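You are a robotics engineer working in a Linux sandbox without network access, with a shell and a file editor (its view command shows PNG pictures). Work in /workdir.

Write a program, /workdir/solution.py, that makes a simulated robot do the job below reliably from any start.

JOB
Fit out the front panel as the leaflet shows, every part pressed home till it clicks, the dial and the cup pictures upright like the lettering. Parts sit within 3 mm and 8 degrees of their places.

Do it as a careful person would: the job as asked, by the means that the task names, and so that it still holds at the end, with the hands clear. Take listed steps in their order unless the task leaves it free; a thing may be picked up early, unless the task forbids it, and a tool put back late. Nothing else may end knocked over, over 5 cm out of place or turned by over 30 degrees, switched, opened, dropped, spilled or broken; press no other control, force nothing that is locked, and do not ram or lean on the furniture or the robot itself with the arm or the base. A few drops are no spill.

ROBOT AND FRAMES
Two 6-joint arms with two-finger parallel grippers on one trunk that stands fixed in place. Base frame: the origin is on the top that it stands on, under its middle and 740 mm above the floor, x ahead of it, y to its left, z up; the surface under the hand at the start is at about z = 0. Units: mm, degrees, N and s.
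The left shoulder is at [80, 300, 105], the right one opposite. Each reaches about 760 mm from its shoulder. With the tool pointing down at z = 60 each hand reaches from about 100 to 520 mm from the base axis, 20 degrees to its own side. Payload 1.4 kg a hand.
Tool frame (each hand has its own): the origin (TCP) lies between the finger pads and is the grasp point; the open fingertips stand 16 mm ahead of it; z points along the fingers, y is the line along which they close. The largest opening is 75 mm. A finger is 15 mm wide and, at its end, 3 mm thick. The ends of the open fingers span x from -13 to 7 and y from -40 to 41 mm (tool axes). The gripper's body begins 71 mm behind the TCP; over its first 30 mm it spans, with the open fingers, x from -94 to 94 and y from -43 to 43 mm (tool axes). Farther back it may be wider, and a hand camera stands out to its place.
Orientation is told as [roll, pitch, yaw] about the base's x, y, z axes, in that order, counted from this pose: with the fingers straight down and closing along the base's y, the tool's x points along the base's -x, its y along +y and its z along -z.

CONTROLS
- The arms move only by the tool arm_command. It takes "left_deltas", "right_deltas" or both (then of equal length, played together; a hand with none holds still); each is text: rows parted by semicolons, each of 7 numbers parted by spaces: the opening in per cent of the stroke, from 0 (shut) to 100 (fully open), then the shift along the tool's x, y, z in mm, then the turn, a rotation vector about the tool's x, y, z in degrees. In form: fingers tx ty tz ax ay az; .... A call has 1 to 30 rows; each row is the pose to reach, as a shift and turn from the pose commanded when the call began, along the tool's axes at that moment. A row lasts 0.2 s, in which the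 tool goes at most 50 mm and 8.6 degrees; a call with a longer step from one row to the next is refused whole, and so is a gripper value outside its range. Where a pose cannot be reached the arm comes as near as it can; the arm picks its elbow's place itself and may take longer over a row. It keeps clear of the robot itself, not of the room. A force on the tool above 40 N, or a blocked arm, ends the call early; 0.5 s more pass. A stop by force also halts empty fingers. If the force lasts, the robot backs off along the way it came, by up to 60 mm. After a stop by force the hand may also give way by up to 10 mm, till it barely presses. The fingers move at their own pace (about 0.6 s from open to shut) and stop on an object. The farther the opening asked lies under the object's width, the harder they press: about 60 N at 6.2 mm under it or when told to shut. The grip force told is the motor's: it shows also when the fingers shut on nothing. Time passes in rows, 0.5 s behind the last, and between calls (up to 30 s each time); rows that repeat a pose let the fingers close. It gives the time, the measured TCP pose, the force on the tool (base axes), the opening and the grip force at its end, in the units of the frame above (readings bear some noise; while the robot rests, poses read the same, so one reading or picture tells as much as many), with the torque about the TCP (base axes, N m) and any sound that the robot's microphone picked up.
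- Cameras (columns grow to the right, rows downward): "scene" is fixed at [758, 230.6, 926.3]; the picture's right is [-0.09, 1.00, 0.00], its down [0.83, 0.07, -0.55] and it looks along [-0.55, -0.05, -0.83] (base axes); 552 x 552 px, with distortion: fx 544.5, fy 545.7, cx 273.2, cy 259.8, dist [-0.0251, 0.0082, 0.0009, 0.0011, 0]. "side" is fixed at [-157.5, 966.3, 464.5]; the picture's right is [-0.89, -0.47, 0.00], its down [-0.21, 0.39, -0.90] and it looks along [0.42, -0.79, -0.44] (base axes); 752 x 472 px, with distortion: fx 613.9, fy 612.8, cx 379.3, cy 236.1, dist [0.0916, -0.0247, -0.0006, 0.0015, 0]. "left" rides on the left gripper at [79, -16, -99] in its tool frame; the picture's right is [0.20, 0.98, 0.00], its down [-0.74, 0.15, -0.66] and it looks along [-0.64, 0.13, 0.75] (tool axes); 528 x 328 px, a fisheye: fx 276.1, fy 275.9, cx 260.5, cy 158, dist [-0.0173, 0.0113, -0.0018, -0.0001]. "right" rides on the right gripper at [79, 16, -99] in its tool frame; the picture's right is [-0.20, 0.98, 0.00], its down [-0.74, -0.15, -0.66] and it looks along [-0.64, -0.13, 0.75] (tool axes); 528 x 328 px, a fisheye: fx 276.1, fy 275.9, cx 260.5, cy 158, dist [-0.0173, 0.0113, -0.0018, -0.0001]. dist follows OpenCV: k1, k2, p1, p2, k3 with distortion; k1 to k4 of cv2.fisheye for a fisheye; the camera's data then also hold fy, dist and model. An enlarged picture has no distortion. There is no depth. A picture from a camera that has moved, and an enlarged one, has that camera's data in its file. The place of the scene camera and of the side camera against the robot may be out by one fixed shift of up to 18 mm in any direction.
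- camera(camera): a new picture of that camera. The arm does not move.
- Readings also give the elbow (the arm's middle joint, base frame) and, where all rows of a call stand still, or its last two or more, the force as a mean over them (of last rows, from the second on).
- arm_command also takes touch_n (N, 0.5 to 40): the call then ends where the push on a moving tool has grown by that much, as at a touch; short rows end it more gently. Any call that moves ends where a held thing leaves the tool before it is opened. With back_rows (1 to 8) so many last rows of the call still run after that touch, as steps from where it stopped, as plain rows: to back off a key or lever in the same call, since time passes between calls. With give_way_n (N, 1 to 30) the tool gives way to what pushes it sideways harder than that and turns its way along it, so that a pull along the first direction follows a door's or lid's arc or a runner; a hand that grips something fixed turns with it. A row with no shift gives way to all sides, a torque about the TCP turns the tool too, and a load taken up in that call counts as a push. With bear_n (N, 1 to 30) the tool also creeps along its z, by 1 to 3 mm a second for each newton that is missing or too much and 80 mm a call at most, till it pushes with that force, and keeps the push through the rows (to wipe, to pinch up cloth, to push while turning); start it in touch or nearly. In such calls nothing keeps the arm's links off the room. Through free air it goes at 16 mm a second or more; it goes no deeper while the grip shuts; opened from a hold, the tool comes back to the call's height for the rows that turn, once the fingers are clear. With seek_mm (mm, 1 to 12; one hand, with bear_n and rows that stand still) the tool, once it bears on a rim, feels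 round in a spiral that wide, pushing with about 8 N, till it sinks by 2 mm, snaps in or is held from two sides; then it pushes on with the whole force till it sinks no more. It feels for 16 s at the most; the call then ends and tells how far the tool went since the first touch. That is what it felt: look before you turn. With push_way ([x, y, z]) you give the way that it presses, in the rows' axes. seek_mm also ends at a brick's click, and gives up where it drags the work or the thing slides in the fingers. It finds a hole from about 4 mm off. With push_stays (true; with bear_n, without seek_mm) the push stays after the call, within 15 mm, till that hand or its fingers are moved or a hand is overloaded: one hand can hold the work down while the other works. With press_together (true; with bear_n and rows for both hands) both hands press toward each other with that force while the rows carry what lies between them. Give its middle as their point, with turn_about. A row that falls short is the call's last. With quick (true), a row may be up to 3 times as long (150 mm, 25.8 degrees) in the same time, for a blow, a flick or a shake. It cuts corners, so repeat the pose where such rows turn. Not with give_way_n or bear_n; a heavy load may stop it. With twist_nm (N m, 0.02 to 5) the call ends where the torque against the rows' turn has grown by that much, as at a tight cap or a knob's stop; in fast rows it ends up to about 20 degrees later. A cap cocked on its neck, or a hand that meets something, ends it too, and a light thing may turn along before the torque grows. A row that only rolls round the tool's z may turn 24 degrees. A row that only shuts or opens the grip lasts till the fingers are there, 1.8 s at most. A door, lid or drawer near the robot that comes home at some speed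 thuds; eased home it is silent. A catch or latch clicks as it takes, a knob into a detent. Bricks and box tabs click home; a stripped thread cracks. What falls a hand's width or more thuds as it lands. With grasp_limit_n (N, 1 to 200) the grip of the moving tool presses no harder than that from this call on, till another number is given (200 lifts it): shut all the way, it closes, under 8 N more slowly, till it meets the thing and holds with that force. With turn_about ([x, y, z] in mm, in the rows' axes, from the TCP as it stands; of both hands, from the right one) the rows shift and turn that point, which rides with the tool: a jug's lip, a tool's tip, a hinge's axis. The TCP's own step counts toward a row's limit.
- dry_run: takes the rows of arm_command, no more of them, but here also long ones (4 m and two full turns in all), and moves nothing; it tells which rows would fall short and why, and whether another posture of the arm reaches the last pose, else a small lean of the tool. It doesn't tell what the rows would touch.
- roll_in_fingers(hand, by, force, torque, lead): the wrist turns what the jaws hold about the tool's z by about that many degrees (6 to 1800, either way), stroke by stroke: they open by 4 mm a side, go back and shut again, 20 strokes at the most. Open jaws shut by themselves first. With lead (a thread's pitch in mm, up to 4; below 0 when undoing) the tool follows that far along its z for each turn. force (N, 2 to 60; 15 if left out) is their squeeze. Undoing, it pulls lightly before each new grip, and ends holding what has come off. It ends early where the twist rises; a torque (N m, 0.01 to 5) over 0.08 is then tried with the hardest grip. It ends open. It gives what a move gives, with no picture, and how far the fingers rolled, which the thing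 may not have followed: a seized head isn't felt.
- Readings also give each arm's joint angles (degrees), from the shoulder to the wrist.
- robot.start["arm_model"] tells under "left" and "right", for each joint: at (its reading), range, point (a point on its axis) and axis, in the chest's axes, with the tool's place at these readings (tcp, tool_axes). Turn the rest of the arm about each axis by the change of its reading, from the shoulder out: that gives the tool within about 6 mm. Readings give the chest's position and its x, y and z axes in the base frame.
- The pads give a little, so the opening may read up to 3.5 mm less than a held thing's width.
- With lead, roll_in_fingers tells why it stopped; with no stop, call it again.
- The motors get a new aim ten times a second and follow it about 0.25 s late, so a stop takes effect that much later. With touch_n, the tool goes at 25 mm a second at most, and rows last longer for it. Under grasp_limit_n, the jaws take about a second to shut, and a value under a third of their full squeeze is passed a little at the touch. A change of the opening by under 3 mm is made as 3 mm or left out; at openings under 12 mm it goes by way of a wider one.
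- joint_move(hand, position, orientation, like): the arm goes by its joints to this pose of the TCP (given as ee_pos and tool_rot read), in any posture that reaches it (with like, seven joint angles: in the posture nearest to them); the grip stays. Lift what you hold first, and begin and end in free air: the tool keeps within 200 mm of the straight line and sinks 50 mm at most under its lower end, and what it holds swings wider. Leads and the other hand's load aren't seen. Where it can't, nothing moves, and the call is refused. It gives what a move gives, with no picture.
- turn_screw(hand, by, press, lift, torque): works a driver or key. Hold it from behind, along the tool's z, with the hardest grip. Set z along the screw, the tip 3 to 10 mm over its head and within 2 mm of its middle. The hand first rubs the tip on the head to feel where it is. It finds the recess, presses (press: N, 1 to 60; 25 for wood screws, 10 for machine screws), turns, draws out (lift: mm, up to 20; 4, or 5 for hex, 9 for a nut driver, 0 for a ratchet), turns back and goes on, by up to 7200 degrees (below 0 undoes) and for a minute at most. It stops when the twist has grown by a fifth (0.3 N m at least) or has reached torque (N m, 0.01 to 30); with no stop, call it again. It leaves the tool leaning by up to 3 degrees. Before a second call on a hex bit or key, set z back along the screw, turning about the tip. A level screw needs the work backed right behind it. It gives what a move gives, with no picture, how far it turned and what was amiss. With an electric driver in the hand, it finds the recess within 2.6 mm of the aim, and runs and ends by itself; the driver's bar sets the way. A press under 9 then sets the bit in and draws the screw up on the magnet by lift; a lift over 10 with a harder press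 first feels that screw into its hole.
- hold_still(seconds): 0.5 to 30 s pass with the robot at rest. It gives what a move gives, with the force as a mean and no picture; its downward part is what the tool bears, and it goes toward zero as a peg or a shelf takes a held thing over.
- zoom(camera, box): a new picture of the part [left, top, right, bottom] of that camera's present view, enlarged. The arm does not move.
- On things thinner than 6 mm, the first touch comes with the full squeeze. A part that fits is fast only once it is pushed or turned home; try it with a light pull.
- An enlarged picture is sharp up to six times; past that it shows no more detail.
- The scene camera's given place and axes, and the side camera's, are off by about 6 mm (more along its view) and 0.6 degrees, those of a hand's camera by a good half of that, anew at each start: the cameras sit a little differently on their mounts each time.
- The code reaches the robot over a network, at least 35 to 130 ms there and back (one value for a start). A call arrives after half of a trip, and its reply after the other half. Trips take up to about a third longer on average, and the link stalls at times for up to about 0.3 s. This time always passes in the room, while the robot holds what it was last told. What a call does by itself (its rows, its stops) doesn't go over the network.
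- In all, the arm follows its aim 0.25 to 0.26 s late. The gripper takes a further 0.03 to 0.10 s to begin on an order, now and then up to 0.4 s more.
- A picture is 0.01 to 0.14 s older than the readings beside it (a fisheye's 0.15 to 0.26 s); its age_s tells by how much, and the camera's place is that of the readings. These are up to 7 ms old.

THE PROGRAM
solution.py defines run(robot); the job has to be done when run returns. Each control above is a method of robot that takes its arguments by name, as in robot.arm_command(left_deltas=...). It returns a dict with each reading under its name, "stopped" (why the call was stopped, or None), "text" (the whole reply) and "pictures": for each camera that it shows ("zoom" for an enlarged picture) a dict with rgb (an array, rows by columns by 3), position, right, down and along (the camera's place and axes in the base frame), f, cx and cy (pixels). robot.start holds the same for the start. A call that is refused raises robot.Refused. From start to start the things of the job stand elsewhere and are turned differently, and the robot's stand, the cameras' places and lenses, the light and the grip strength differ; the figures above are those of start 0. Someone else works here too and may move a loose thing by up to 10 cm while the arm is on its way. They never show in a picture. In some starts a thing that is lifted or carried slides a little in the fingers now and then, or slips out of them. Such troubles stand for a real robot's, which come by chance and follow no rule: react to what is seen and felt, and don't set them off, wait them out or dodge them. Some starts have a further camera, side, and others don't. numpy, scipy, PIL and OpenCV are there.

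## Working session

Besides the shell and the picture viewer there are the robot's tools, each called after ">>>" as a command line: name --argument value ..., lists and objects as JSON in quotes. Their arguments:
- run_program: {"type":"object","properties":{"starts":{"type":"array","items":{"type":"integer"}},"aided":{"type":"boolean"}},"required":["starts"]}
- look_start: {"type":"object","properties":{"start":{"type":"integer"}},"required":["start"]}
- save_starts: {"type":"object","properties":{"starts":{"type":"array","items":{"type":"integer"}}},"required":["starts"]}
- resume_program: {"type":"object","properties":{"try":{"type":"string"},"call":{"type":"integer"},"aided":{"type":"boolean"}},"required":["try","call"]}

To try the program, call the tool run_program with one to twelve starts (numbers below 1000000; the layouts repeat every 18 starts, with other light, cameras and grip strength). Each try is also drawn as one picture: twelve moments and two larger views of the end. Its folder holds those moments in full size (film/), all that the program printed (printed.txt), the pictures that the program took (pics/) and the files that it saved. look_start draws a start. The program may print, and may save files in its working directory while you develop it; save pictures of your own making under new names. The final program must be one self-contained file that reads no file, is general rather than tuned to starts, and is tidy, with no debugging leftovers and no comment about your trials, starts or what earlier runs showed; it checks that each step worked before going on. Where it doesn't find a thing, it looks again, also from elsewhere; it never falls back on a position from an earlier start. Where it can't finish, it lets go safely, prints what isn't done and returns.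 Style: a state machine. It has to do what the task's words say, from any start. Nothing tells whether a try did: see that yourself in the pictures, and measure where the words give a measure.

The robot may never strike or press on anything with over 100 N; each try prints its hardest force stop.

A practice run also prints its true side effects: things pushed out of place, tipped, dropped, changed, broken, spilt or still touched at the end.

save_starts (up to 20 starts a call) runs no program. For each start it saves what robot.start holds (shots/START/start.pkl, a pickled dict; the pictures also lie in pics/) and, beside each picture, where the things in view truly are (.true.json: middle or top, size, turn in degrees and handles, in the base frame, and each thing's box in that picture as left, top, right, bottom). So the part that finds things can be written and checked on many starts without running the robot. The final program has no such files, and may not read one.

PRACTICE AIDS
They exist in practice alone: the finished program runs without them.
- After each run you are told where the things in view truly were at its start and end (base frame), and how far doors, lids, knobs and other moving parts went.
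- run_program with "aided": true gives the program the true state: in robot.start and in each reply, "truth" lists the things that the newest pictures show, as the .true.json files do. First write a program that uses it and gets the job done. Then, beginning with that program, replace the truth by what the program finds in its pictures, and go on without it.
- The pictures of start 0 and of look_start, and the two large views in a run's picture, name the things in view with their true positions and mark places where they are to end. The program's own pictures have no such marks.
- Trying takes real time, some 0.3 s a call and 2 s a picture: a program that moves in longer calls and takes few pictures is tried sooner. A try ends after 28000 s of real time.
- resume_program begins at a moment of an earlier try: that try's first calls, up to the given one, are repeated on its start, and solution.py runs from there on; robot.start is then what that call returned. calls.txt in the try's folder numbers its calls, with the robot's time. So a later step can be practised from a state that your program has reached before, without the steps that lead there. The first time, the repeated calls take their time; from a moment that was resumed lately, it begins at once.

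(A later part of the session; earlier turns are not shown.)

```bash
cd /workdir && cat src/g_arm.py src/h_parts.py
```

```text
# --------------------------------------------------------------------------- moving an arm
OPEN = 75.0


class Blocked(Exception):
    """A move was stopped, or there is no way to make it."""


class Arm:
    """An arm with its hand and camera. Poses are true ones, angles q are in terms of the motors' readings.

    errors: the joints' offsets, their sag in degrees per N m, and how far the TCP lay from its reading at the start.
    kin is the arm as its motors tell it, real as it is. force: what the hand is to exert at point, in base axes.
    """
    SAG = np.array([0.0, 0.05, 0.16, 0.55, 0.85, 1.7])
    STIFFNESS = np.array([72.0, 74.0, 74.0, 14.0, 14.0, 12.0])
    FRICTION = np.array([0.42, 0.35, 0.35, 0.66, 0.66, 0.62])
    FRICTION_PER_LOAD = np.array([0.0, 0.075, 0.085, 0.0, 0.0, 0.0])
    FRICTION_MIDDLE = np.array([0.0, -0.05, -0.22, -0.06, 0.0, 0.0])
    SUBSETS = [np.array([k >> j & 1 for j in range(6)], bool) for k in range(1, 64)]

    def __init__(self, robot, hand):
        self.robot, self.hand, self.side = robot, hand, 1 if hand == "left" else -1
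        self.kin = Kinematics(robot.start["arm_model"][hand], np.array(robot.start["chest position"], float))
        self.opening, self.gain, self.clicks, self.anchored = OPEN, None, 0, False
        self.force, self.point, self.bias = np.zeros(3), np.array([2.0, 0.0, 16.0]), np.zeros(6)
        self.take(robot.start)
        self.first, self.aim = self.q, self.kin.fk(self.q)
        self.learn(np.concatenate([np.zeros(6), self.SAG, np.zeros(3)]))
        self.fisheye = View(robot.start["pictures"][hand])
        self.mount = pose((inv(self.aim) @ self.fisheye.T)[:3, :3], (79.2, -16.3 * self.side, -99.8))

    def take(self, reply):
        self.reply = reply
        self.q = self.kin.ik(pose(from_rpy(reply[self.hand + "_tool_rot"]), reply[self.hand + "_ee_pos"]))
        joints = self.kin.from_reading(reply[self.hand + "_joint angles"])
        if not np.abs(self.q - joints).max() < 1.0:
            self.q = joints
        self.width = float(reply[self.hand + "_grip_width"])
        self.clicks += sum("snap" in line or "click" in line for line in reply["text"].splitlines() if "heard" in line)

    def true_angles(self, q, errors=None):
        errors = self.errors if errors is None else errors
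        return q + errors[:6] + errors[6:12] * self.kin.loads(q)

    def built_with(self, errors):
        real = copy.copy(self.kin)
        real.base = real.base + errors[12:] + (real.fk(self.first) - real.fk(self.true_angles(self.first, errors)))[:3, 3]
        return real

    def learn(self, errors):
        self.errors, self.real = errors, self.built_with(errors)

    def tool(self, q=None, errors=None):
        return (self.real if errors is None else self.built_with(errors)).fk(self.true_angles(self.q if q is None else q, errors))

    def angles_for(self, T):
        q = wanted = self.real.ik(T)
        for _ in range(0 if np.isnan(q).any() else 2):
            q = q + wanted - self.true_angles(q)
        return q

    def lead(self, q, way):
        """The aim that brings the joints to q when they move this way, against their friction and the force."""
        aim = q + self.bias + self.FRICTION_MIDDLE + (self.FRICTION + self.FRICTION_PER_LOAD * np.abs(self.kin.loads(q))) * way
        if self.force.any():
            aim += np.degrees(self.kin.torques(self.true_angles(q), self.point, self.force) / self.STIFFNESS)
        aim[2] = max(aim[2], 4.0)
        return self.kin.fk(np.clip(aim, self.kin.low + 0.2, self.kin.high - 0.2))

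    def command(self, aims, **options):
        """Plays these aims of the tool, with further rows between them where a step is too long. Raises Blocked at a stop."""
        rows = [self.aim]
        for aim in aims:
            mm, degrees = apart(rows[-1], aim)
            n, start = int(max(mm / 48, degrees / 8.3)) + 1, rows[-1]
            rows += [blend(start, aim, (k + 1) / n) for k in range(n)]
        for batch in np.array_split(np.array(rows[1:]), math.ceil((len(rows) - 1) / 30)):
            text = "; ".join(" ".join(f"{v:.3f}" for v in (self.opening / OPEN * 100, *step_between(self.aim, aim))) for aim in batch)
            self.take(self.robot.arm_command(**{self.hand + "_deltas": text}, **options))
            self.aim = batch[-1]
            trouble = self.reply["stopped"] or ("out of reach" if "out of reach" in self.reply["text"] else None)
            if trouble:
                self.aim, self.anchored = self.kin.fk(self.q), False
                raise Blocked(trouble)

    def follow(self, path, step=40.0):
        """Goes through these angles in rows of at most step mm."""
        aims, q = [], self.q
        for goal in path:
            way = np.sign(goal - q) * (np.abs(goal - q) > 0.1)
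            aims += [self.lead(x, way) for x in np.linspace(q, goal, 2 + int(np.abs(goal - q).max() * 20 / step))[1:]]
            q = goal
        rows = [self.aim]
        for aim, following in zip(aims, aims[1:]):
            mm, degrees = apart(rows[-1], following)
            if mm > step or degrees > 8.2 * min(1.0, step / 25):
                rows.append(aim)
        self.command(rows[1:] + [aims[-1], aims[-1], self.lead(q, 0)])

    def line(self, T, step=15.0):
        start = self.tool()
        mm, degrees = apart(start, T)
        n = int(max(mm / 25, degrees / 10)) + 1
        path = np.array([self.angles_for(blend(start, T, (k + 1) / n)) for k in range(n)])
        if np.isnan(path).any():
            raise Blocked("out of reach")
        self.follow(path, step)

    def settle(self, T, point, tolerance, tries=5, weights=(1.0, 1.0, 0.7, 0.6, 0.6, 0.8)):
        """Brings a point of the tool to where it lies at pose T, with as few joints as will do, since each slips unevenly."""
        for _ in range(tries):
            here = self.tool() @ shift(*point)
            miss = offset_from(T @ shift(*point), here) * weights
            if np.linalg.norm(miss) < tolerance:
                break
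            J = self.kin.jacobian(self.true_angles(self.q), point) * np.array(weights)[:, None]
            best = (np.inf, None)
            for moved in self.SUBSETS:
                dq = np.zeros(6)
                dq[moved] = np.linalg.solve(J[:, moved].T @ J[:, moved] + 0.01 * np.eye(moved.sum()), J[:, moved].T @ miss)
                best = min(best, (np.sum((J @ dq - miss) ** 2) + np.sum((0.13 * J[:, moved]) ** 2), dq), key=lambda x: x[0])
            if best[0] > np.sum(miss ** 2) * 1.6:
                break
            way, goal = np.sign(best[1]), self.q + best[1]
            self.command([self.lead(self.q + best[1] * s, way * (0.6 + 0.4 * s)) for s in (0.0, 0.3, 0.6, 0.85, 1.0, 1.0)] + [self.lead(goal, 0)])
            self.bias = np.clip(self.bias + 0.5 * (goal - self.q), -1.0, 1.0)
        return offset_from(T @ shift(*point), self.tool() @ shift(*point))

    def anchor(self):
        """In free air: makes the aim, which a stop leaves uncertain, known again."""
        self.bias = np.zeros(6)
        if not self.anchored:
            aim = self.lead(self.q, 0)
            self.take(self.robot.joint_move(hand=self.hand, position=aim[:3, 3].tolist(), orientation=to_rpy(aim[:3, :3]),
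                                            like=self.kin.to_reading(self.q).tolist()))
            self.aim, self.anchored = aim, not self.reply["stopped"]

    def grip(self, opening, **options):
        self.opening = min(OPEN, opening)
        self.command([self.aim] * 3, **options)

    def zoom(self, box):
        shot = Shot(self.robot.zoom(camera=self.hand, box=[int(round(v)) for v in box])["pictures"]["zoom"], self)
        self.gain = shot.gain
        return shot

    def look(self, point, size):
        """An enlarged picture of a field about size mm wide around a point."""
        at = apply(inv(self.tool() @ self.mount), point)
        half = min(max(size / 2 * self.fisheye.f[0] / np.linalg.norm(at), 35), self.fisheye.h / 2)
        u, v = np.clip(self.fisheye.pixels(at), half, [self.fisheye.w - half, self.fisheye.h - half])
        return self.zoom((u - half, v - half, u + half, v + half))

    def find_fingers(self):
        """Refines where the camera sits on the hand, from a picture of the open fingers."""
        shot, fingers, given = self.zoom((130, 68, 390, 328)), finger_shape(self.width), self.mount

        def prior(T):
            return offset_from(inv(T), given) / np.array([4, 4, 4, 0.35, 0.35, 0.35])
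        starts = [np.zeros(3), *(5 * np.eye(3)), *(-5 * np.eye(3))]
        fit = max((Fit([shot], fingers, inv(shift(*s) @ given), prior, (30, 20, 12, 8, 5, 3), 1.5) for s in starts), key=lambda f: f.support)
        if fit.support > 0.5:
            self.mount = inv(fit.T)
        return fit.support > 0.5


class Calibration:
    """A Kalman filter for the panel's place and both arms' joint offsets and sag, fed by sightings of the panel."""
    SCATTER = np.random.default_rng(1).normal(size=(30, 6)) * np.linspace(0, 1.4, 30)[np.r_[0, 29:0:-1], None] ** 0.5

    def __init__(self, arms, x, y, yaw, earlier=None):
        self.arms, self.place = arms, np.array([x, y, yaw], float)
        self.cov = np.diag(np.array(([0.6, 0.7, 0.9, 2.8, 2.0, 2.8, 0.01, 0.05, 0.07, 0.3, 0.4, 1.0, 2, 2, 2]) * 2 + [15, 15, 4]) ** 2)
        if earlier:
            self.cov[:30, :30] = earlier.cov[:30, :30]

    def panel(self, place=None):
        x, y, yaw = self.place if place is None else place
        return pose(rot((0, 0, yaw)), (x, y, PANEL_TOP))

    def loosen(self, mm):
        self.cov[-3:, -3:] += np.diag([mm, mm, mm / 4]) ** 2

    def _compare(self, shot, T, change):
        """With the state changed so: how the panel should lie from its pose T in the picture, the slope of that, and its noise."""
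        arm = shot.arm
        index = np.r_[15 * self.arms.index(arm) + np.arange(15), 30:33]

        def miss(x):
            return step_between(T, inv(arm.tool(shot.q, x[:15]) @ arm.mount) @ self.panel(x[15:]))
        x, H, lever = np.concatenate([arm.errors, self.place]) + change[index], np.zeros((6, 33)), np.eye(6)
        here = miss(x)
        H[:, index] = np.array([(miss(x + 0.01 * e) - here) / 0.01 for e in np.eye(18)]).T
        lever[:3, 3:] = np.cross(inv(arm.mount @ T)[:3, 3], np.eye(3)).T * math.radians(1)
        return here, H, lever @ np.diag([1.0, 1.0, 1.0, 0.35, 0.35, 0.35]) ** 2 @ lever.T

    def fit(self, shot, screens=()):
        """The best fit of the panel to a picture, begun from poses as widely scattered as its place is in doubt."""
        expected = inv(shot.pose) @ self.panel()
        _, H, noise = self._compare(shot, expected, np.zeros(33))
        root = np.linalg.cholesky(H @ self.cov @ H.T + noise)
        whiten, best = np.linalg.inv(root) / 4, None
        for k, scatter in enumerate(self.SCATTER):
            fit = Fit([shot], PANEL, nudged(expected, root @ scatter), lambda T: whiten @ step_between(expected, T),
                      (24, 14, 8, 5, 3) if k % 2 else (14, 8, 5, 3), 3.0, [shot.hand(), *screens])
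            best = fit if best is None or fit.merit > best.merit else best
            if best.support > 0.88 and best.count > 80:
                break
        return best

    def update(self, shot, fit):
        """Takes in a sighting, unless it is poor or too far from what is known."""
        if fit.support < 0.7 or fit.count < 40:
            return False
        change = np.zeros(33)
        for _ in range(3):
            miss, H, noise = self._compare(shot, fit.T, change)
            innovation, spread = H @ change - miss, H @ self.cov @ H.T + noise + fit.cov
            gain = self.cov @ H.T @ np.linalg.inv(spread)
            change = gain @ innovation
        self.surprise = float(innovation @ np.linalg.solve(spread, innovation))
        if self.surprise > 45:
            return False
        for k, arm in enumerate(self.arms):
            arm.learn(arm.errors + change[15 * k:15 * k + 15])
        self.place, self.cov = self.place + change[30:], self.cov - gain @ H @ self.cov
        return True
# --------------------------------------------------------------------------- what each part is and how it may be held
def tipped(degrees, toward=0.0):
    """The direction that lies this far from a part's z, toward that bearing."""
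    return rot((0, 0, toward)) @ rot((0, degrees, 0)) @ EZ


class Part:
    """A part to be fitted.

    seat: its pose on the panel when it is home. entry: its height above the seat when its foot meets the rim.
    loose: the greatest such height at which it may be let go. spins: turns about its z that leave it as it was.
    rests: its directions that point up when it lies flat; leans: those when it lies on the edge of something.
    pinches: bearing and width of the lines along which the fingers may close. They meet it at anchor and reach depth farther.
    """
    spins, anchor, depth, drop_tilt, pictured, crown, round, tries = [0], 0.0, 5.0, 15.0, False, 0.0, False, 10

    def __init__(self, name, shape, tone, seat):
        self.name, self.shape, self.tone, self.seat = name, shape, tone, shift(*seat)
        self.pose, self.placed, self.home = None, False, False
        grips = [(turn(0, 0, bearing - 90) @ shift(0, 0, self.anchor) @ pose(TOOL_DOWN) @ turn(0, tilt, 0) @ shift(-2, 0, self.depth - 16), width)
                 for bearing, width in self.pinches for tilt in range(-180, 180, 4)]
        self.grips, self.widths = np.array([g for g, _ in grips]), np.array([w for _, w in grips], float)
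        self.turns = np.array([turn(0, 0, a) for a in self.spins])

    def resting(self, up, yaw, point):
        """Its pose with this direction of it pointing up and its lowest corner at the height of the point."""
        R = rot((0, 0, yaw)) @ align(up, EZ)
        return pose(R, point - EZ * (self.shape.verts @ R[2]).min())

    def misfit(self, T, seat):
        """How far T lies beside and above the seat in mm, and by how many degrees it is tilted and turned."""
        D = inv(seat) @ T
        yaw = rotvec(align(D[:3, 2], EZ) @ D[:3, :3])[2]
        turned = 0.0 if len(self.spins) > 2 else min(abs(wrap(yaw - a)) for a in self.spins)
        return math.hypot(D[0, 3], D[1, 3]), D[2, 3], between(D[:3, 2], EZ), turned

    def fit(self, shot, T, prior, reaches, screens):
        return Fit([shot], self.shape, T, prior, reaches, 1.0, screens)

    def nearest_rest(self, R):
        """The orientation nearest to R in which it lies flat."""
        ups = [rot((0, 0, spin)) @ up for up in self.rests for spin in (range(0, 360, 3) if self.round else self.spins)]
        return align(R @ max(ups, key=lambda up: R[2] @ up), EZ) @ R

    def turned_by(self, A, B):
        """The least angle between two poses of it, as they look."""
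        if self.round:
            return between(A[:3, 2], B[:3, 2])
        return min(angle(A[:3, :3].T @ B[:3, :3] @ spin[:3, :3]) for spin in self.turns)


class Cap(Part):
    pinches = [(0, 22), (90, 20), (180, 22), (270, 20)]
    rests, leans = [EZ, EX, -EX, EY, -EY, -EZ], [tipped(30, a) for a in range(0, 360, 45)]
    entry, loose, depth, top, pictured, tries = 6.7, 3.5, 0.0, 8.5, True, 24

    def __init__(self, colour, x):
        self.spins = [0, 180] if colour == "red" else [0]
        super().__init__(colour + " cap", cap_shape(colour), colour, (x, 0, 8.8))


class Gauge(Part):
    pinches = [(a, 54) for a in range(0, 360, 15)]
    rests, leans = [EZ, -EZ] + [tipped(80, a) for a in range(0, 360, 90)], [tipped(20)]
    entry, loose, anchor, top, crown, pictured, round, tries = 22.1, 12.0, 12.5, 16.9, 46.0, True, True, 4

    def __init__(self):
        super().__init__("gauge", gauge_shape(), "white", (-125, 0, -4.6))

    def fit(self, shot, T, prior, reaches, screens):
        fit = super().fit(shot, T, prior, reaches, screens)
        if not fit.count or between(-fit.T[:3, 3], fit.T[:3, 2]) > 72:
            return fit
        fit.support *= 0.6
        return max([fit] + [DialFit(shot, start, prior, screens) for start in (T, fit.T)], key=lambda f: f.merit)


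class Lens(Part):
    pinches, spins = [(90, 17.5)], list(range(0, 360, 15))
    rests, leans = [tipped(81)], [tipped(62), tipped(102), EZ]
    entry, loose, anchor, top, crown, drop_tilt, round = 20.0, 11.0, 9.5, 16.5, 5.0, 5.0, True

    def __init__(self, colour, tone, y):
        super().__init__(colour + " lens", lens_shape(tone), tone, (100, y, -3))


class Rocker(Part):
    pinches, spins = [(0, 27), (90, 35)], [0, 180]
    rests, leans = [EZ, tipped(82), tipped(82, 90), -EZ], [tipped(58), tipped(58, 90), tipped(105)]
    entry, loose, anchor, top = 20.0, 11.0, 5.5, 14.0

    def __init__(self):
        super().__init__("rocker", rocker_shape(), "red", (141.8, 0, -3.5))


class Knob(Part):
    pinches, spins = [(90, 42)], list(range(0, 360, 15))
    rests, leans = [EZ, EX, -EZ], [tipped(20)]
    entry, loose, depth, top, crown, round = 14.0, 6.0, 6.0, 14.0, 12.0, True

    def __init__(self, name, x):
        super().__init__(name, knob_shape(), "brown", (x, 0, 20))


def parts_in_order():
    """The parts in the order of the leaflet's steps."""
    return ([Cap(colour, x) for colour, x in zip(CAP_PICTURES, SOCKET_X)]
            + [Gauge(), Lens("orange", "orange", -22), Lens("green", "lime", 22), Rocker(), Knob("steam knob", -190), Knob("water knob", 190)])
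```

```bash
cd /workdir && cat src/i_terrain.py src/j_plan.py
```

```text
# --------------------------------------------------------------------------- what stands on the bench
class Terrain:
    """The height of everything on the bench, on a grid of millimetres."""
    CORNER, SIZE = np.array([-300, -800]), (1200, 1600)

    def __init__(self, heights=None):
        self.heights = np.zeros(self.SIZE, np.float32) if heights is None else heights.copy()
        self._widened, self._rolled = {}, {}

    def stack(self, pts, height):
        """Raises the ground under the hull of these points to that height."""
        hull = cv2.convexHull((np.asarray(pts)[:, 1::-1] - self.CORNER[::-1]).astype(np.float32))[:, 0]
        low = np.clip(hull.min(0).astype(int) - 1, 0, self.SIZE[::-1])
        patch = self.heights[low[1]:max(0, int(hull[:, 1].max()) + 2), low[0]:max(0, int(hull[:, 0].max()) + 2)]
        if patch.size:
            mask = cv2.fillConvexPoly(np.zeros(patch.shape, np.uint8), np.round((hull - low) * 16).astype(np.int32), 1, shift=4)
            np.maximum(patch, np.float32(height), out=patch, where=mask > 0)

    def add(self, shape, T):
        for solid in shape.solids:
            pts = apply(T, solid.verts)
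            self.stack(pts, pts[:, 2].max() + (3 if solid.tone == TONE_NAMES.index("chrome") else 0))

    def _lookup(self, grid, cell, pts):
        i, j = (np.clip(((pts[..., k] - self.CORNER[k] + 0.5) / cell).astype(np.int32), 0, grid.shape[k] - 1) for k in (0, 1))
        return grid[i, j]

    def height(self, pts, margin=0):
        """The greatest height within margin mm of each point."""
        if margin not in self._widened:
            self._widened[margin] = cv2.dilate(self.heights, cv2.getStructuringElement(cv2.MORPH_ELLIPSE, (2 * margin + 1,) * 2))
        return self._lookup(self._widened[margin], 1, np.asarray(pts, float))

    def ball_gap(self, pts, radius):
        """How far balls around these points could sink."""
        if radius not in self._rolled:
            coarse = cv2.dilate(self.heights, np.ones((4, 4), np.uint8), anchor=(0, 0))[::4, ::4]
            span = np.arange(-(radius // 4), radius // 4 + 1) * 4.0
            under = radius ** 2 - span[:, None] ** 2 - span ** 2
            self._rolled[radius] = ndimage.grey_dilation(coarse, footprint=under >= 0, structure=np.sqrt(np.maximum(under, 0)))
        return pts[..., 2] - self._lookup(self._rolled[radius], 4, pts)


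FINGER_EDGE = np.array([(7, 16), (1.5, 16), (-4, 16), (-9.5, 10.6), (-15, 5.3), (-23, -4.5), (-32, -15), (-41, -26), (-51, -38), (-61, -50),
                        (8, 8), (8.5, 0), (8.5, -12), (9, -30), (9, -50)])


def on_hand(T, x, y, z):
    """For a stack of the tool's poses: the points that have these coordinates in it."""
    return T[:, None, :3, 3] + sum(np.asarray(v, float)[..., None] * T[:, None, :3, k] for k, v in enumerate((x, y, z)))


def on_links(joints, axes):
    """Middles of balls that cover the wrist's motor, the wrist and the forearm."""
    forearm = joints[:, 2:3] + (joints[:, 3:4] - joints[:, 2:3]) * np.array([1.0, 0.8, 0.55, 0.3])[:, None]
    return np.concatenate([joints[:, 4:5] - 66 * axes[:, 4:5], joints[:, 4:5], forearm], 1)


def hand_gaps(arm, terrain, q, shut, wide):
    """For a stack of true angles, with the fingers anywhere from shut to wide apart: how far the hand could sink
    till the fingers touch, till they come within 5 mm of a wall, and till the rest of the hand or the arm touches."""
    T, joints, axes = arm.real.chain(q)
    shut, wide = (np.broadcast_to(w, len(T))[:, None] / 2 for w in (shut, wide))
    x, z = FINGER_EDGE.T
    inner, outer = np.interp(z, [-50, -12, 16], [2.7, 0.7, 0]), np.interp(z, [-50, -12, 16], [22, 6.3, 2.3])
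    fingers = on_hand(T, np.tile(x, 4), np.hstack([shut + inner, wide + outer, -shut - inner, -wide - outer]), np.tile(z, 4))
    rails = on_hand(T, [-81, -55, -28, -1] * 3, (wide + 18) * np.repeat([1, -1, 0], 4), [-72])
    rest = np.hstack([terrain.ball_gap(np.hstack([rails, on_hand(T, [-85, 45], [0, -12 * arm.side], [-109])]), 10),
                      terrain.ball_gap(on_hand(T, [87], [-18 * arm.side], [-109]), 20), terrain.ball_gap(on_links(joints, axes), 40)])
    return (fingers[..., 2] - terrain.height(fingers, 1)).min(1), (fingers[..., 2] - terrain.height(fingers, 5)).min(1), rest.min(1)


def from_segment(pts, a, b):
    share = ((pts - a) * (b - a)).sum(-1, keepdims=True) / ((b - a) ** 2).sum(-1, keepdims=True)
    return np.linalg.norm(pts - a - np.clip(share, 0, 1) * (b - a), axis=-1)


def from_block(*excess):
    """The distance to a box or cylinder, from how far the points lie beyond each of its faces."""
    return np.sqrt(sum(np.maximum(e, 0) ** 2 for e in excess)) + np.minimum(functools.reduce(np.maximum, excess), 0)


def body_gap(arm, q, wide):
    """For a stack of true angles: the room between the arm and what the robot keeps clear of, its mast, foot and upper arm."""
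    gap, wide = np.full(len(q), 99.0), np.broadcast_to(wide, len(q))[:, None] / 2
    for kin, angles in ((arm.real, q), (arm.kin, q - arm.errors[:6])):
        T, joints, axes = kin.chain(angles)
        k = (np.hypot(*(T[:, :2, 3] - kin.base[:2]).T) < 290) | (np.hypot(*T[:, :2, 3].T) < 260) | (q[:, 0] * arm.side < -70)
        T, joints, axes = T[k], joints[k], axes[k]
        pts = np.hstack([on_hand(T, [-83, -40, 3, 1, -10, -45, -3], side * (wide[k] + [24, 19, 19, 1, 4, 10, 10]), [-65, -74, -74, 11, -12, -42, -42])
                         for side in (1, -1)] + [on_hand(T, [89, 53, -79], np.array([-18, -4, 0]) * arm.side, [-113, -106, -90]), on_links(joints, axes)])
        radius, z, foot = np.hypot(pts[..., 0], pts[..., 1]), pts[..., 2], np.abs(pts - kin.base)
        room = np.minimum.reduce([from_segment(pts, np.array([11.0, 0, 50]), np.array([-165.0, 0, 550])) - 29,
                                  from_block(radius - 60, z - 53), from_block(radius - 38, z - 103),
                                  from_block(foot[..., 0] - 44, foot[..., 1] - 108, z - 64), np.linalg.norm(pts - joints[:, 1:2], axis=2) - 53])
        room[:, :19] = np.minimum(room[:, :19], from_segment(pts[:, :19], joints[:, 1:2], joints[:, 2:3]) - 44)
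        gap[k] = np.minimum(gap[k], (room - ([9, 3, 3, 1, 4, 7, 7] * 2 + [7, 3, 14, 30, 35, 40, 45, 45, 45])).min(1))
    return gap
# --------------------------------------------------------------------------- planning
LIFT = 35.0
PICK_SPARE, SEAT_SPARE = 14.0, 6.0
REGRIP_COST = 14.0


def shortfall(value, enough, scale):
    return (np.maximum(0.0, enough - value) / scale) ** 2


def tilt_of(T):
    return np.degrees(np.arccos(np.clip(-T[..., 2, 2], -1, 1)))


def joint_room(arm, T):
    q = arm.real.ik(T)
    return q, arm.kin.slack(q - arm.errors[:6])


def strain(arm, terrain, T, widths, spare, rise=0.0, lift=LIFT):
    """The cost of having the hand at each pose, or rise mm over it, with the lift above it; and how far it could sink from there."""
    shape = T.shape[:-2]
    T, widths = T.reshape(-1, 4, 4), np.broadcast_to(widths, shape).ravel()
    cost, gap = np.full(len(T), np.inf), np.zeros(len(T))
    k = np.nonzero((T[:, 2, 2] < -0.45) & (np.abs(T[:, 2, 1]) < 0.55))[0]
    (q, room), (above, room_above) = joint_room(arm, T[k]), joint_room(arm, raised(T[k], lift))
    room = np.minimum(room, room_above + 1)
    k, q, above, room = (x[room > 3] for x in (k, q, above, room))
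    if len(k):
        wide = np.minimum(OPEN, widths[k] + spare)
        tips, walls, body = hand_gaps(arm, terrain, q, widths[k], wide)
        own = np.minimum(body_gap(arm, q, wide), body_gap(arm, above, wide))
        fair = (shortfall(room, 14, 4) + shortfall(body + rise, 16, 5) + 4 * (walls + rise < 0) + shortfall(tips + rise, 3, 2)
                + shortfall(own, 22, 4) + (tilt_of(T[k]) / 25) ** 2 + (T[k, 2, 1] / 0.17) ** 2)
        cost[k], gap[k] = np.where((tips + rise > 0.3) & (body + rise > 2) & (own > 0), fair, np.inf), np.minimum(tips, body - 3)
    return cost.reshape(shape), gap.reshape(shape)


class Planner:
    """Chooses grips, and where a part is put down between two grips, so that it ends on its seat at the least cost."""

    def __init__(self, part, seat, terrains, spots):
        self.part, self.seat, self.terrains, self.spots = part, seat, terrains, spots
        self.onward = {arm: self.seat_costs(arm, part.grips, part.widths)[0].min(0) for arm in terrains}
        self.stops = self.stop_values = None

    def seat_costs(self, arm, grips, widths):
        """By the part's spin and by grip: the cost of seating it, and the height over the seat at which it is let go."""
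        T = (self.seat @ self.part.turns)[:, None] @ grips
        cost, gap = strain(arm, self.terrains[arm], T, widths, SEAT_SPARE, self.part.loose, self.part.entry + 22)
        grazing = shortfall((T @ arm.mount)[..., 2, 3] - self.seat[2, 3], 85, 35)
        return cost + grazing + 2.0 * (gap < 1) + 0.5 * (tilt_of(T) / 25) ** 2, np.clip(1.5 - gap, 0, self.part.loose)

    def pick_costs(self, arm, poses):
        """By pose, spin and grip: the cost of taking the part up."""
        T = (poses[:, None] @ self.part.turns)[:, :, None] @ self.part.grips
        return strain(arm, self.terrains[arm], T, self.part.widths, PICK_SPARE)[0]

    def put_costs(self, arm, grips, widths):
        """By stop, spin and grip: the cost of putting the part down, and the hand's pose. It may be let go a little tilted."""
        rests = (self.stops[:, None] @ self.part.turns)[:, :, None]
        T = rests @ grips
        pitch = np.degrees(np.arctan2(T[..., 2, 0], -T[..., 2, 2]))
        eased = np.round(np.sign(pitch) * np.clip(np.abs(pitch) - 34, 0, self.part.drop_tilt) / 5) * 5
        for a in np.unique(eased[eased != 0]):
            T[eased == a] = T[eased == a] @ shift(2, 0, 14) @ turn(0, a, 0) @ shift(-2, 0, -14)
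            T[eased == a, 2, 3] += self.part.shape.radius * 0.01 * abs(a)
        return strain(arm, self.terrains[arm], T, widths, PICK_SPARE)[0] + 0.3 * np.abs(eased), T

    def allow_regrips(self):
        """Adds the ways that lead by the free spots of the bench."""
        if self.stops is not None or not len(self.spots):
            return
        part = self.part
        self.stops = np.array([part.resting(up, yaw, spot) for spot in self.spots for up in part.rests
                               for yaw in range(0, 360, 360 if len(part.pinches) * len(part.spins) > 12 and abs(up[2]) > 0.99 and not part.pictured else 30)])
        picks = {arm: self.pick_costs(arm, self.stops).min(1) for arm in self.terrains}
        puts = {arm: self.put_costs(arm, part.grips, part.widths)[0].min(1) for arm in self.terrains}
        for _ in range(4):
            self.stop_values = REGRIP_COST + np.min([(picks[arm] + self.onward[arm]).min(1) for arm in self.terrains], 0)
            for arm in self.terrains:
                self.onward[arm] = np.minimum(self.onward[arm], (puts[arm] + self.stop_values[:, None]).min(0))

    def pick(self, T, shunned=()):
        """The arm, the hand's pose and the width for taking the part up from pose T; None if there is no way."""
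        while True:
            best = (np.inf, None)
            hands = (T @ self.part.turns)[:, None] @ self.part.grips
            for arm in self.terrains:
                cost = self.pick_costs(arm, T[None])[0] + self.onward[arm]
                for other, failed in shunned:
                    if other is arm:
                        cost += 12 * (np.einsum("...ij,ij", hands[..., :3, :3], failed[:3, :3]) > 2.85)
                s, g = np.unravel_index(cost.argmin(), cost.shape)
                best = min(best, (cost[s, g], (arm, hands[s, g], self.part.widths[g])), key=lambda x: x[0])
            if best[0] < REGRIP_COST + 12 or self.stops is not None or not len(self.spots):
                return best[1]
            self.allow_regrips()

    def carry(self, arm, grip, width, may_seat=True):
        """For a part that is held: ("seat", the hand's pose, the height of letting go), ("stop", the hand's pose, 0) or None."""
        cost, release = (x[:, 0] for x in self.seat_costs(arm, grip[None], width))
        cost, s = cost + (0 if may_seat else np.inf), cost.argmin()
        if cost[s] > REGRIP_COST + 8:
            self.allow_regrips()
        if self.stops is not None:
            put, hands = self.put_costs(arm, grip[None], width)
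            total = put[..., 0] + np.minimum(self.stop_values, 500)[:, None] + np.linalg.norm(self.stops[:, :3, 3] - arm.tool()[:3, 3], axis=1)[:, None] / 300
            k = np.unravel_index(total.argmin(), total.shape)
            if total[k] < cost[s]:
                return "stop", hands[k][0], 0.0
        return ("seat", self.seat @ self.part.turns[s] @ grip, float(release[s])) if np.isfinite(cost[s]) else None


VIEW_POSES = np.array([pose(rot((0, 0, yaw)) @ TOOL_DOWN @ rot((0, tilt, 0))) @ shift(-5, 0, -back)
                       for yaw in range(0, 360, 15) for tilt in range(-45, 31, 15) for back in (65, 100, 150, 220)])


def viewpoint(arm, terrain, point, facing=None, used=()):
    """The cost and the pose of the best view of a point, toward a face of it if given, and away from the eyes already used."""
    T = shift(*point) @ VIEW_POSES
    q, room = joint_room(arm, T)
    T, q, room = T[room > 4], q[room > 4], room[room > 4]
    if not len(T):
        return np.inf, None
    tips, _, body = hand_gaps(arm, terrain, q, OPEN, OPEN)
    clear = np.minimum.reduce([tips, body, body_gap(arm, q, OPEN)])
    sight = (T @ arm.mount)[:, :3, 3] - point
    far = np.linalg.norm(sight, axis=1)
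    way = sight / far[:, None]
    line = point + way[:, None] * np.arange(30, 150, 8.0)[:, None]
    cost = (shortfall(room, 10, 4) + shortfall(clear, 40, 8) + ((far - 180) / 50) ** 2 + np.abs(q - arm.q).max(1) / 90
            + 20 * (line[..., 2] < terrain.height(line, 5)).any(1) + 1e4 * (clear < 15))
    cost += shortfall(way[:, 2], 0.85, 0.12) if facing is None else shortfall(way @ facing, 0.75, 0.1) + shortfall(way[:, 2], 0.6, 0.1)
    for eye in used:
        cost += shortfall(np.linalg.norm(way - unit(eye - point), axis=1), 0.6, 0.15)
    return float(cost.min()), T[cost.argmin()]


def tucked(azimuth, roll=0.0):
    return np.array([azimuth, -14.0, 92.0, 92.0, 0.0, roll])


def route(arm, terrain, goal, load=None):
    """Angles to pass on the way to the goal angles, well clear of everything; None if there is no such way.
    load: the middle, in the tool's frame, of a part that is held."""
    def lifted(q, dz):
        up = arm.angles_for(raised(arm.tool(q), dz))
        return [up] if dz and arm.kin.slack(up) > 1 else []
    middle = (arm.q + goal) / 2
    ways = [lifted(arm.q, a) + lifted(goal, b) for a, b in ((0, 0), (30, 0), (0, 30), (30, 30), (60, 30), (30, 60), (70, 70))]
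    ways += [lifted(arm.q, a) + via + lifted(goal, a) for a in (0, 35) for via in (
        [tucked(middle[0], middle[5])], [tucked(arm.q[0], arm.q[5]), tucked(goal[0], goal[5])], [tucked(arm.q[0], goal[5]), tucked(goal[0], goal[5])],
        [tucked(arm.q[0], arm.q[5]), tucked(goal[0], arm.q[5]), tucked(goal[0], goal[5])])]
    best = (np.inf, None)
    for way in ways:
        corners = [arm.q] + way + [goal]
        q = np.vstack([np.linspace(a, b, 2 + int((np.abs(b - a) / [2, 2, 2, 4, 4, 6]).max())) for a, b in zip(corners, corners[1:])])
        q += arm.true_angles(middle) - middle
        T, wide = arm.real.fk(q), max(arm.width, arm.opening)
        tips, walls, body = hand_gaps(arm, terrain, q, arm.width, wide)
        gaps = [walls, body, body_gap(arm, q, wide), terrain.ball_gap(apply_each(T, (0, 0, 5)), 10) + 5]
        gap = np.min(gaps + ([] if load is None else [terrain.ball_gap(apply_each(T, load), 20)]), 0)
        travel = np.concatenate([[0], np.cumsum(np.linalg.norm(np.diff(T[:, :3, 3], axis=0), axis=1))])
        wanted = np.minimum(22, np.minimum(gap[0] + 0.3 * travel, gap[-1] + 0.3 * (travel[-1] - travel)))
        if (gap > np.minimum(wanted - 12, 6)).all():
            best = min(best, (len(q) / 10 + travel[-1] / 150 + shortfall(gap, wanted, 3).max(), corners[1:]), key=lambda x: x[0])
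    return best[1]
```

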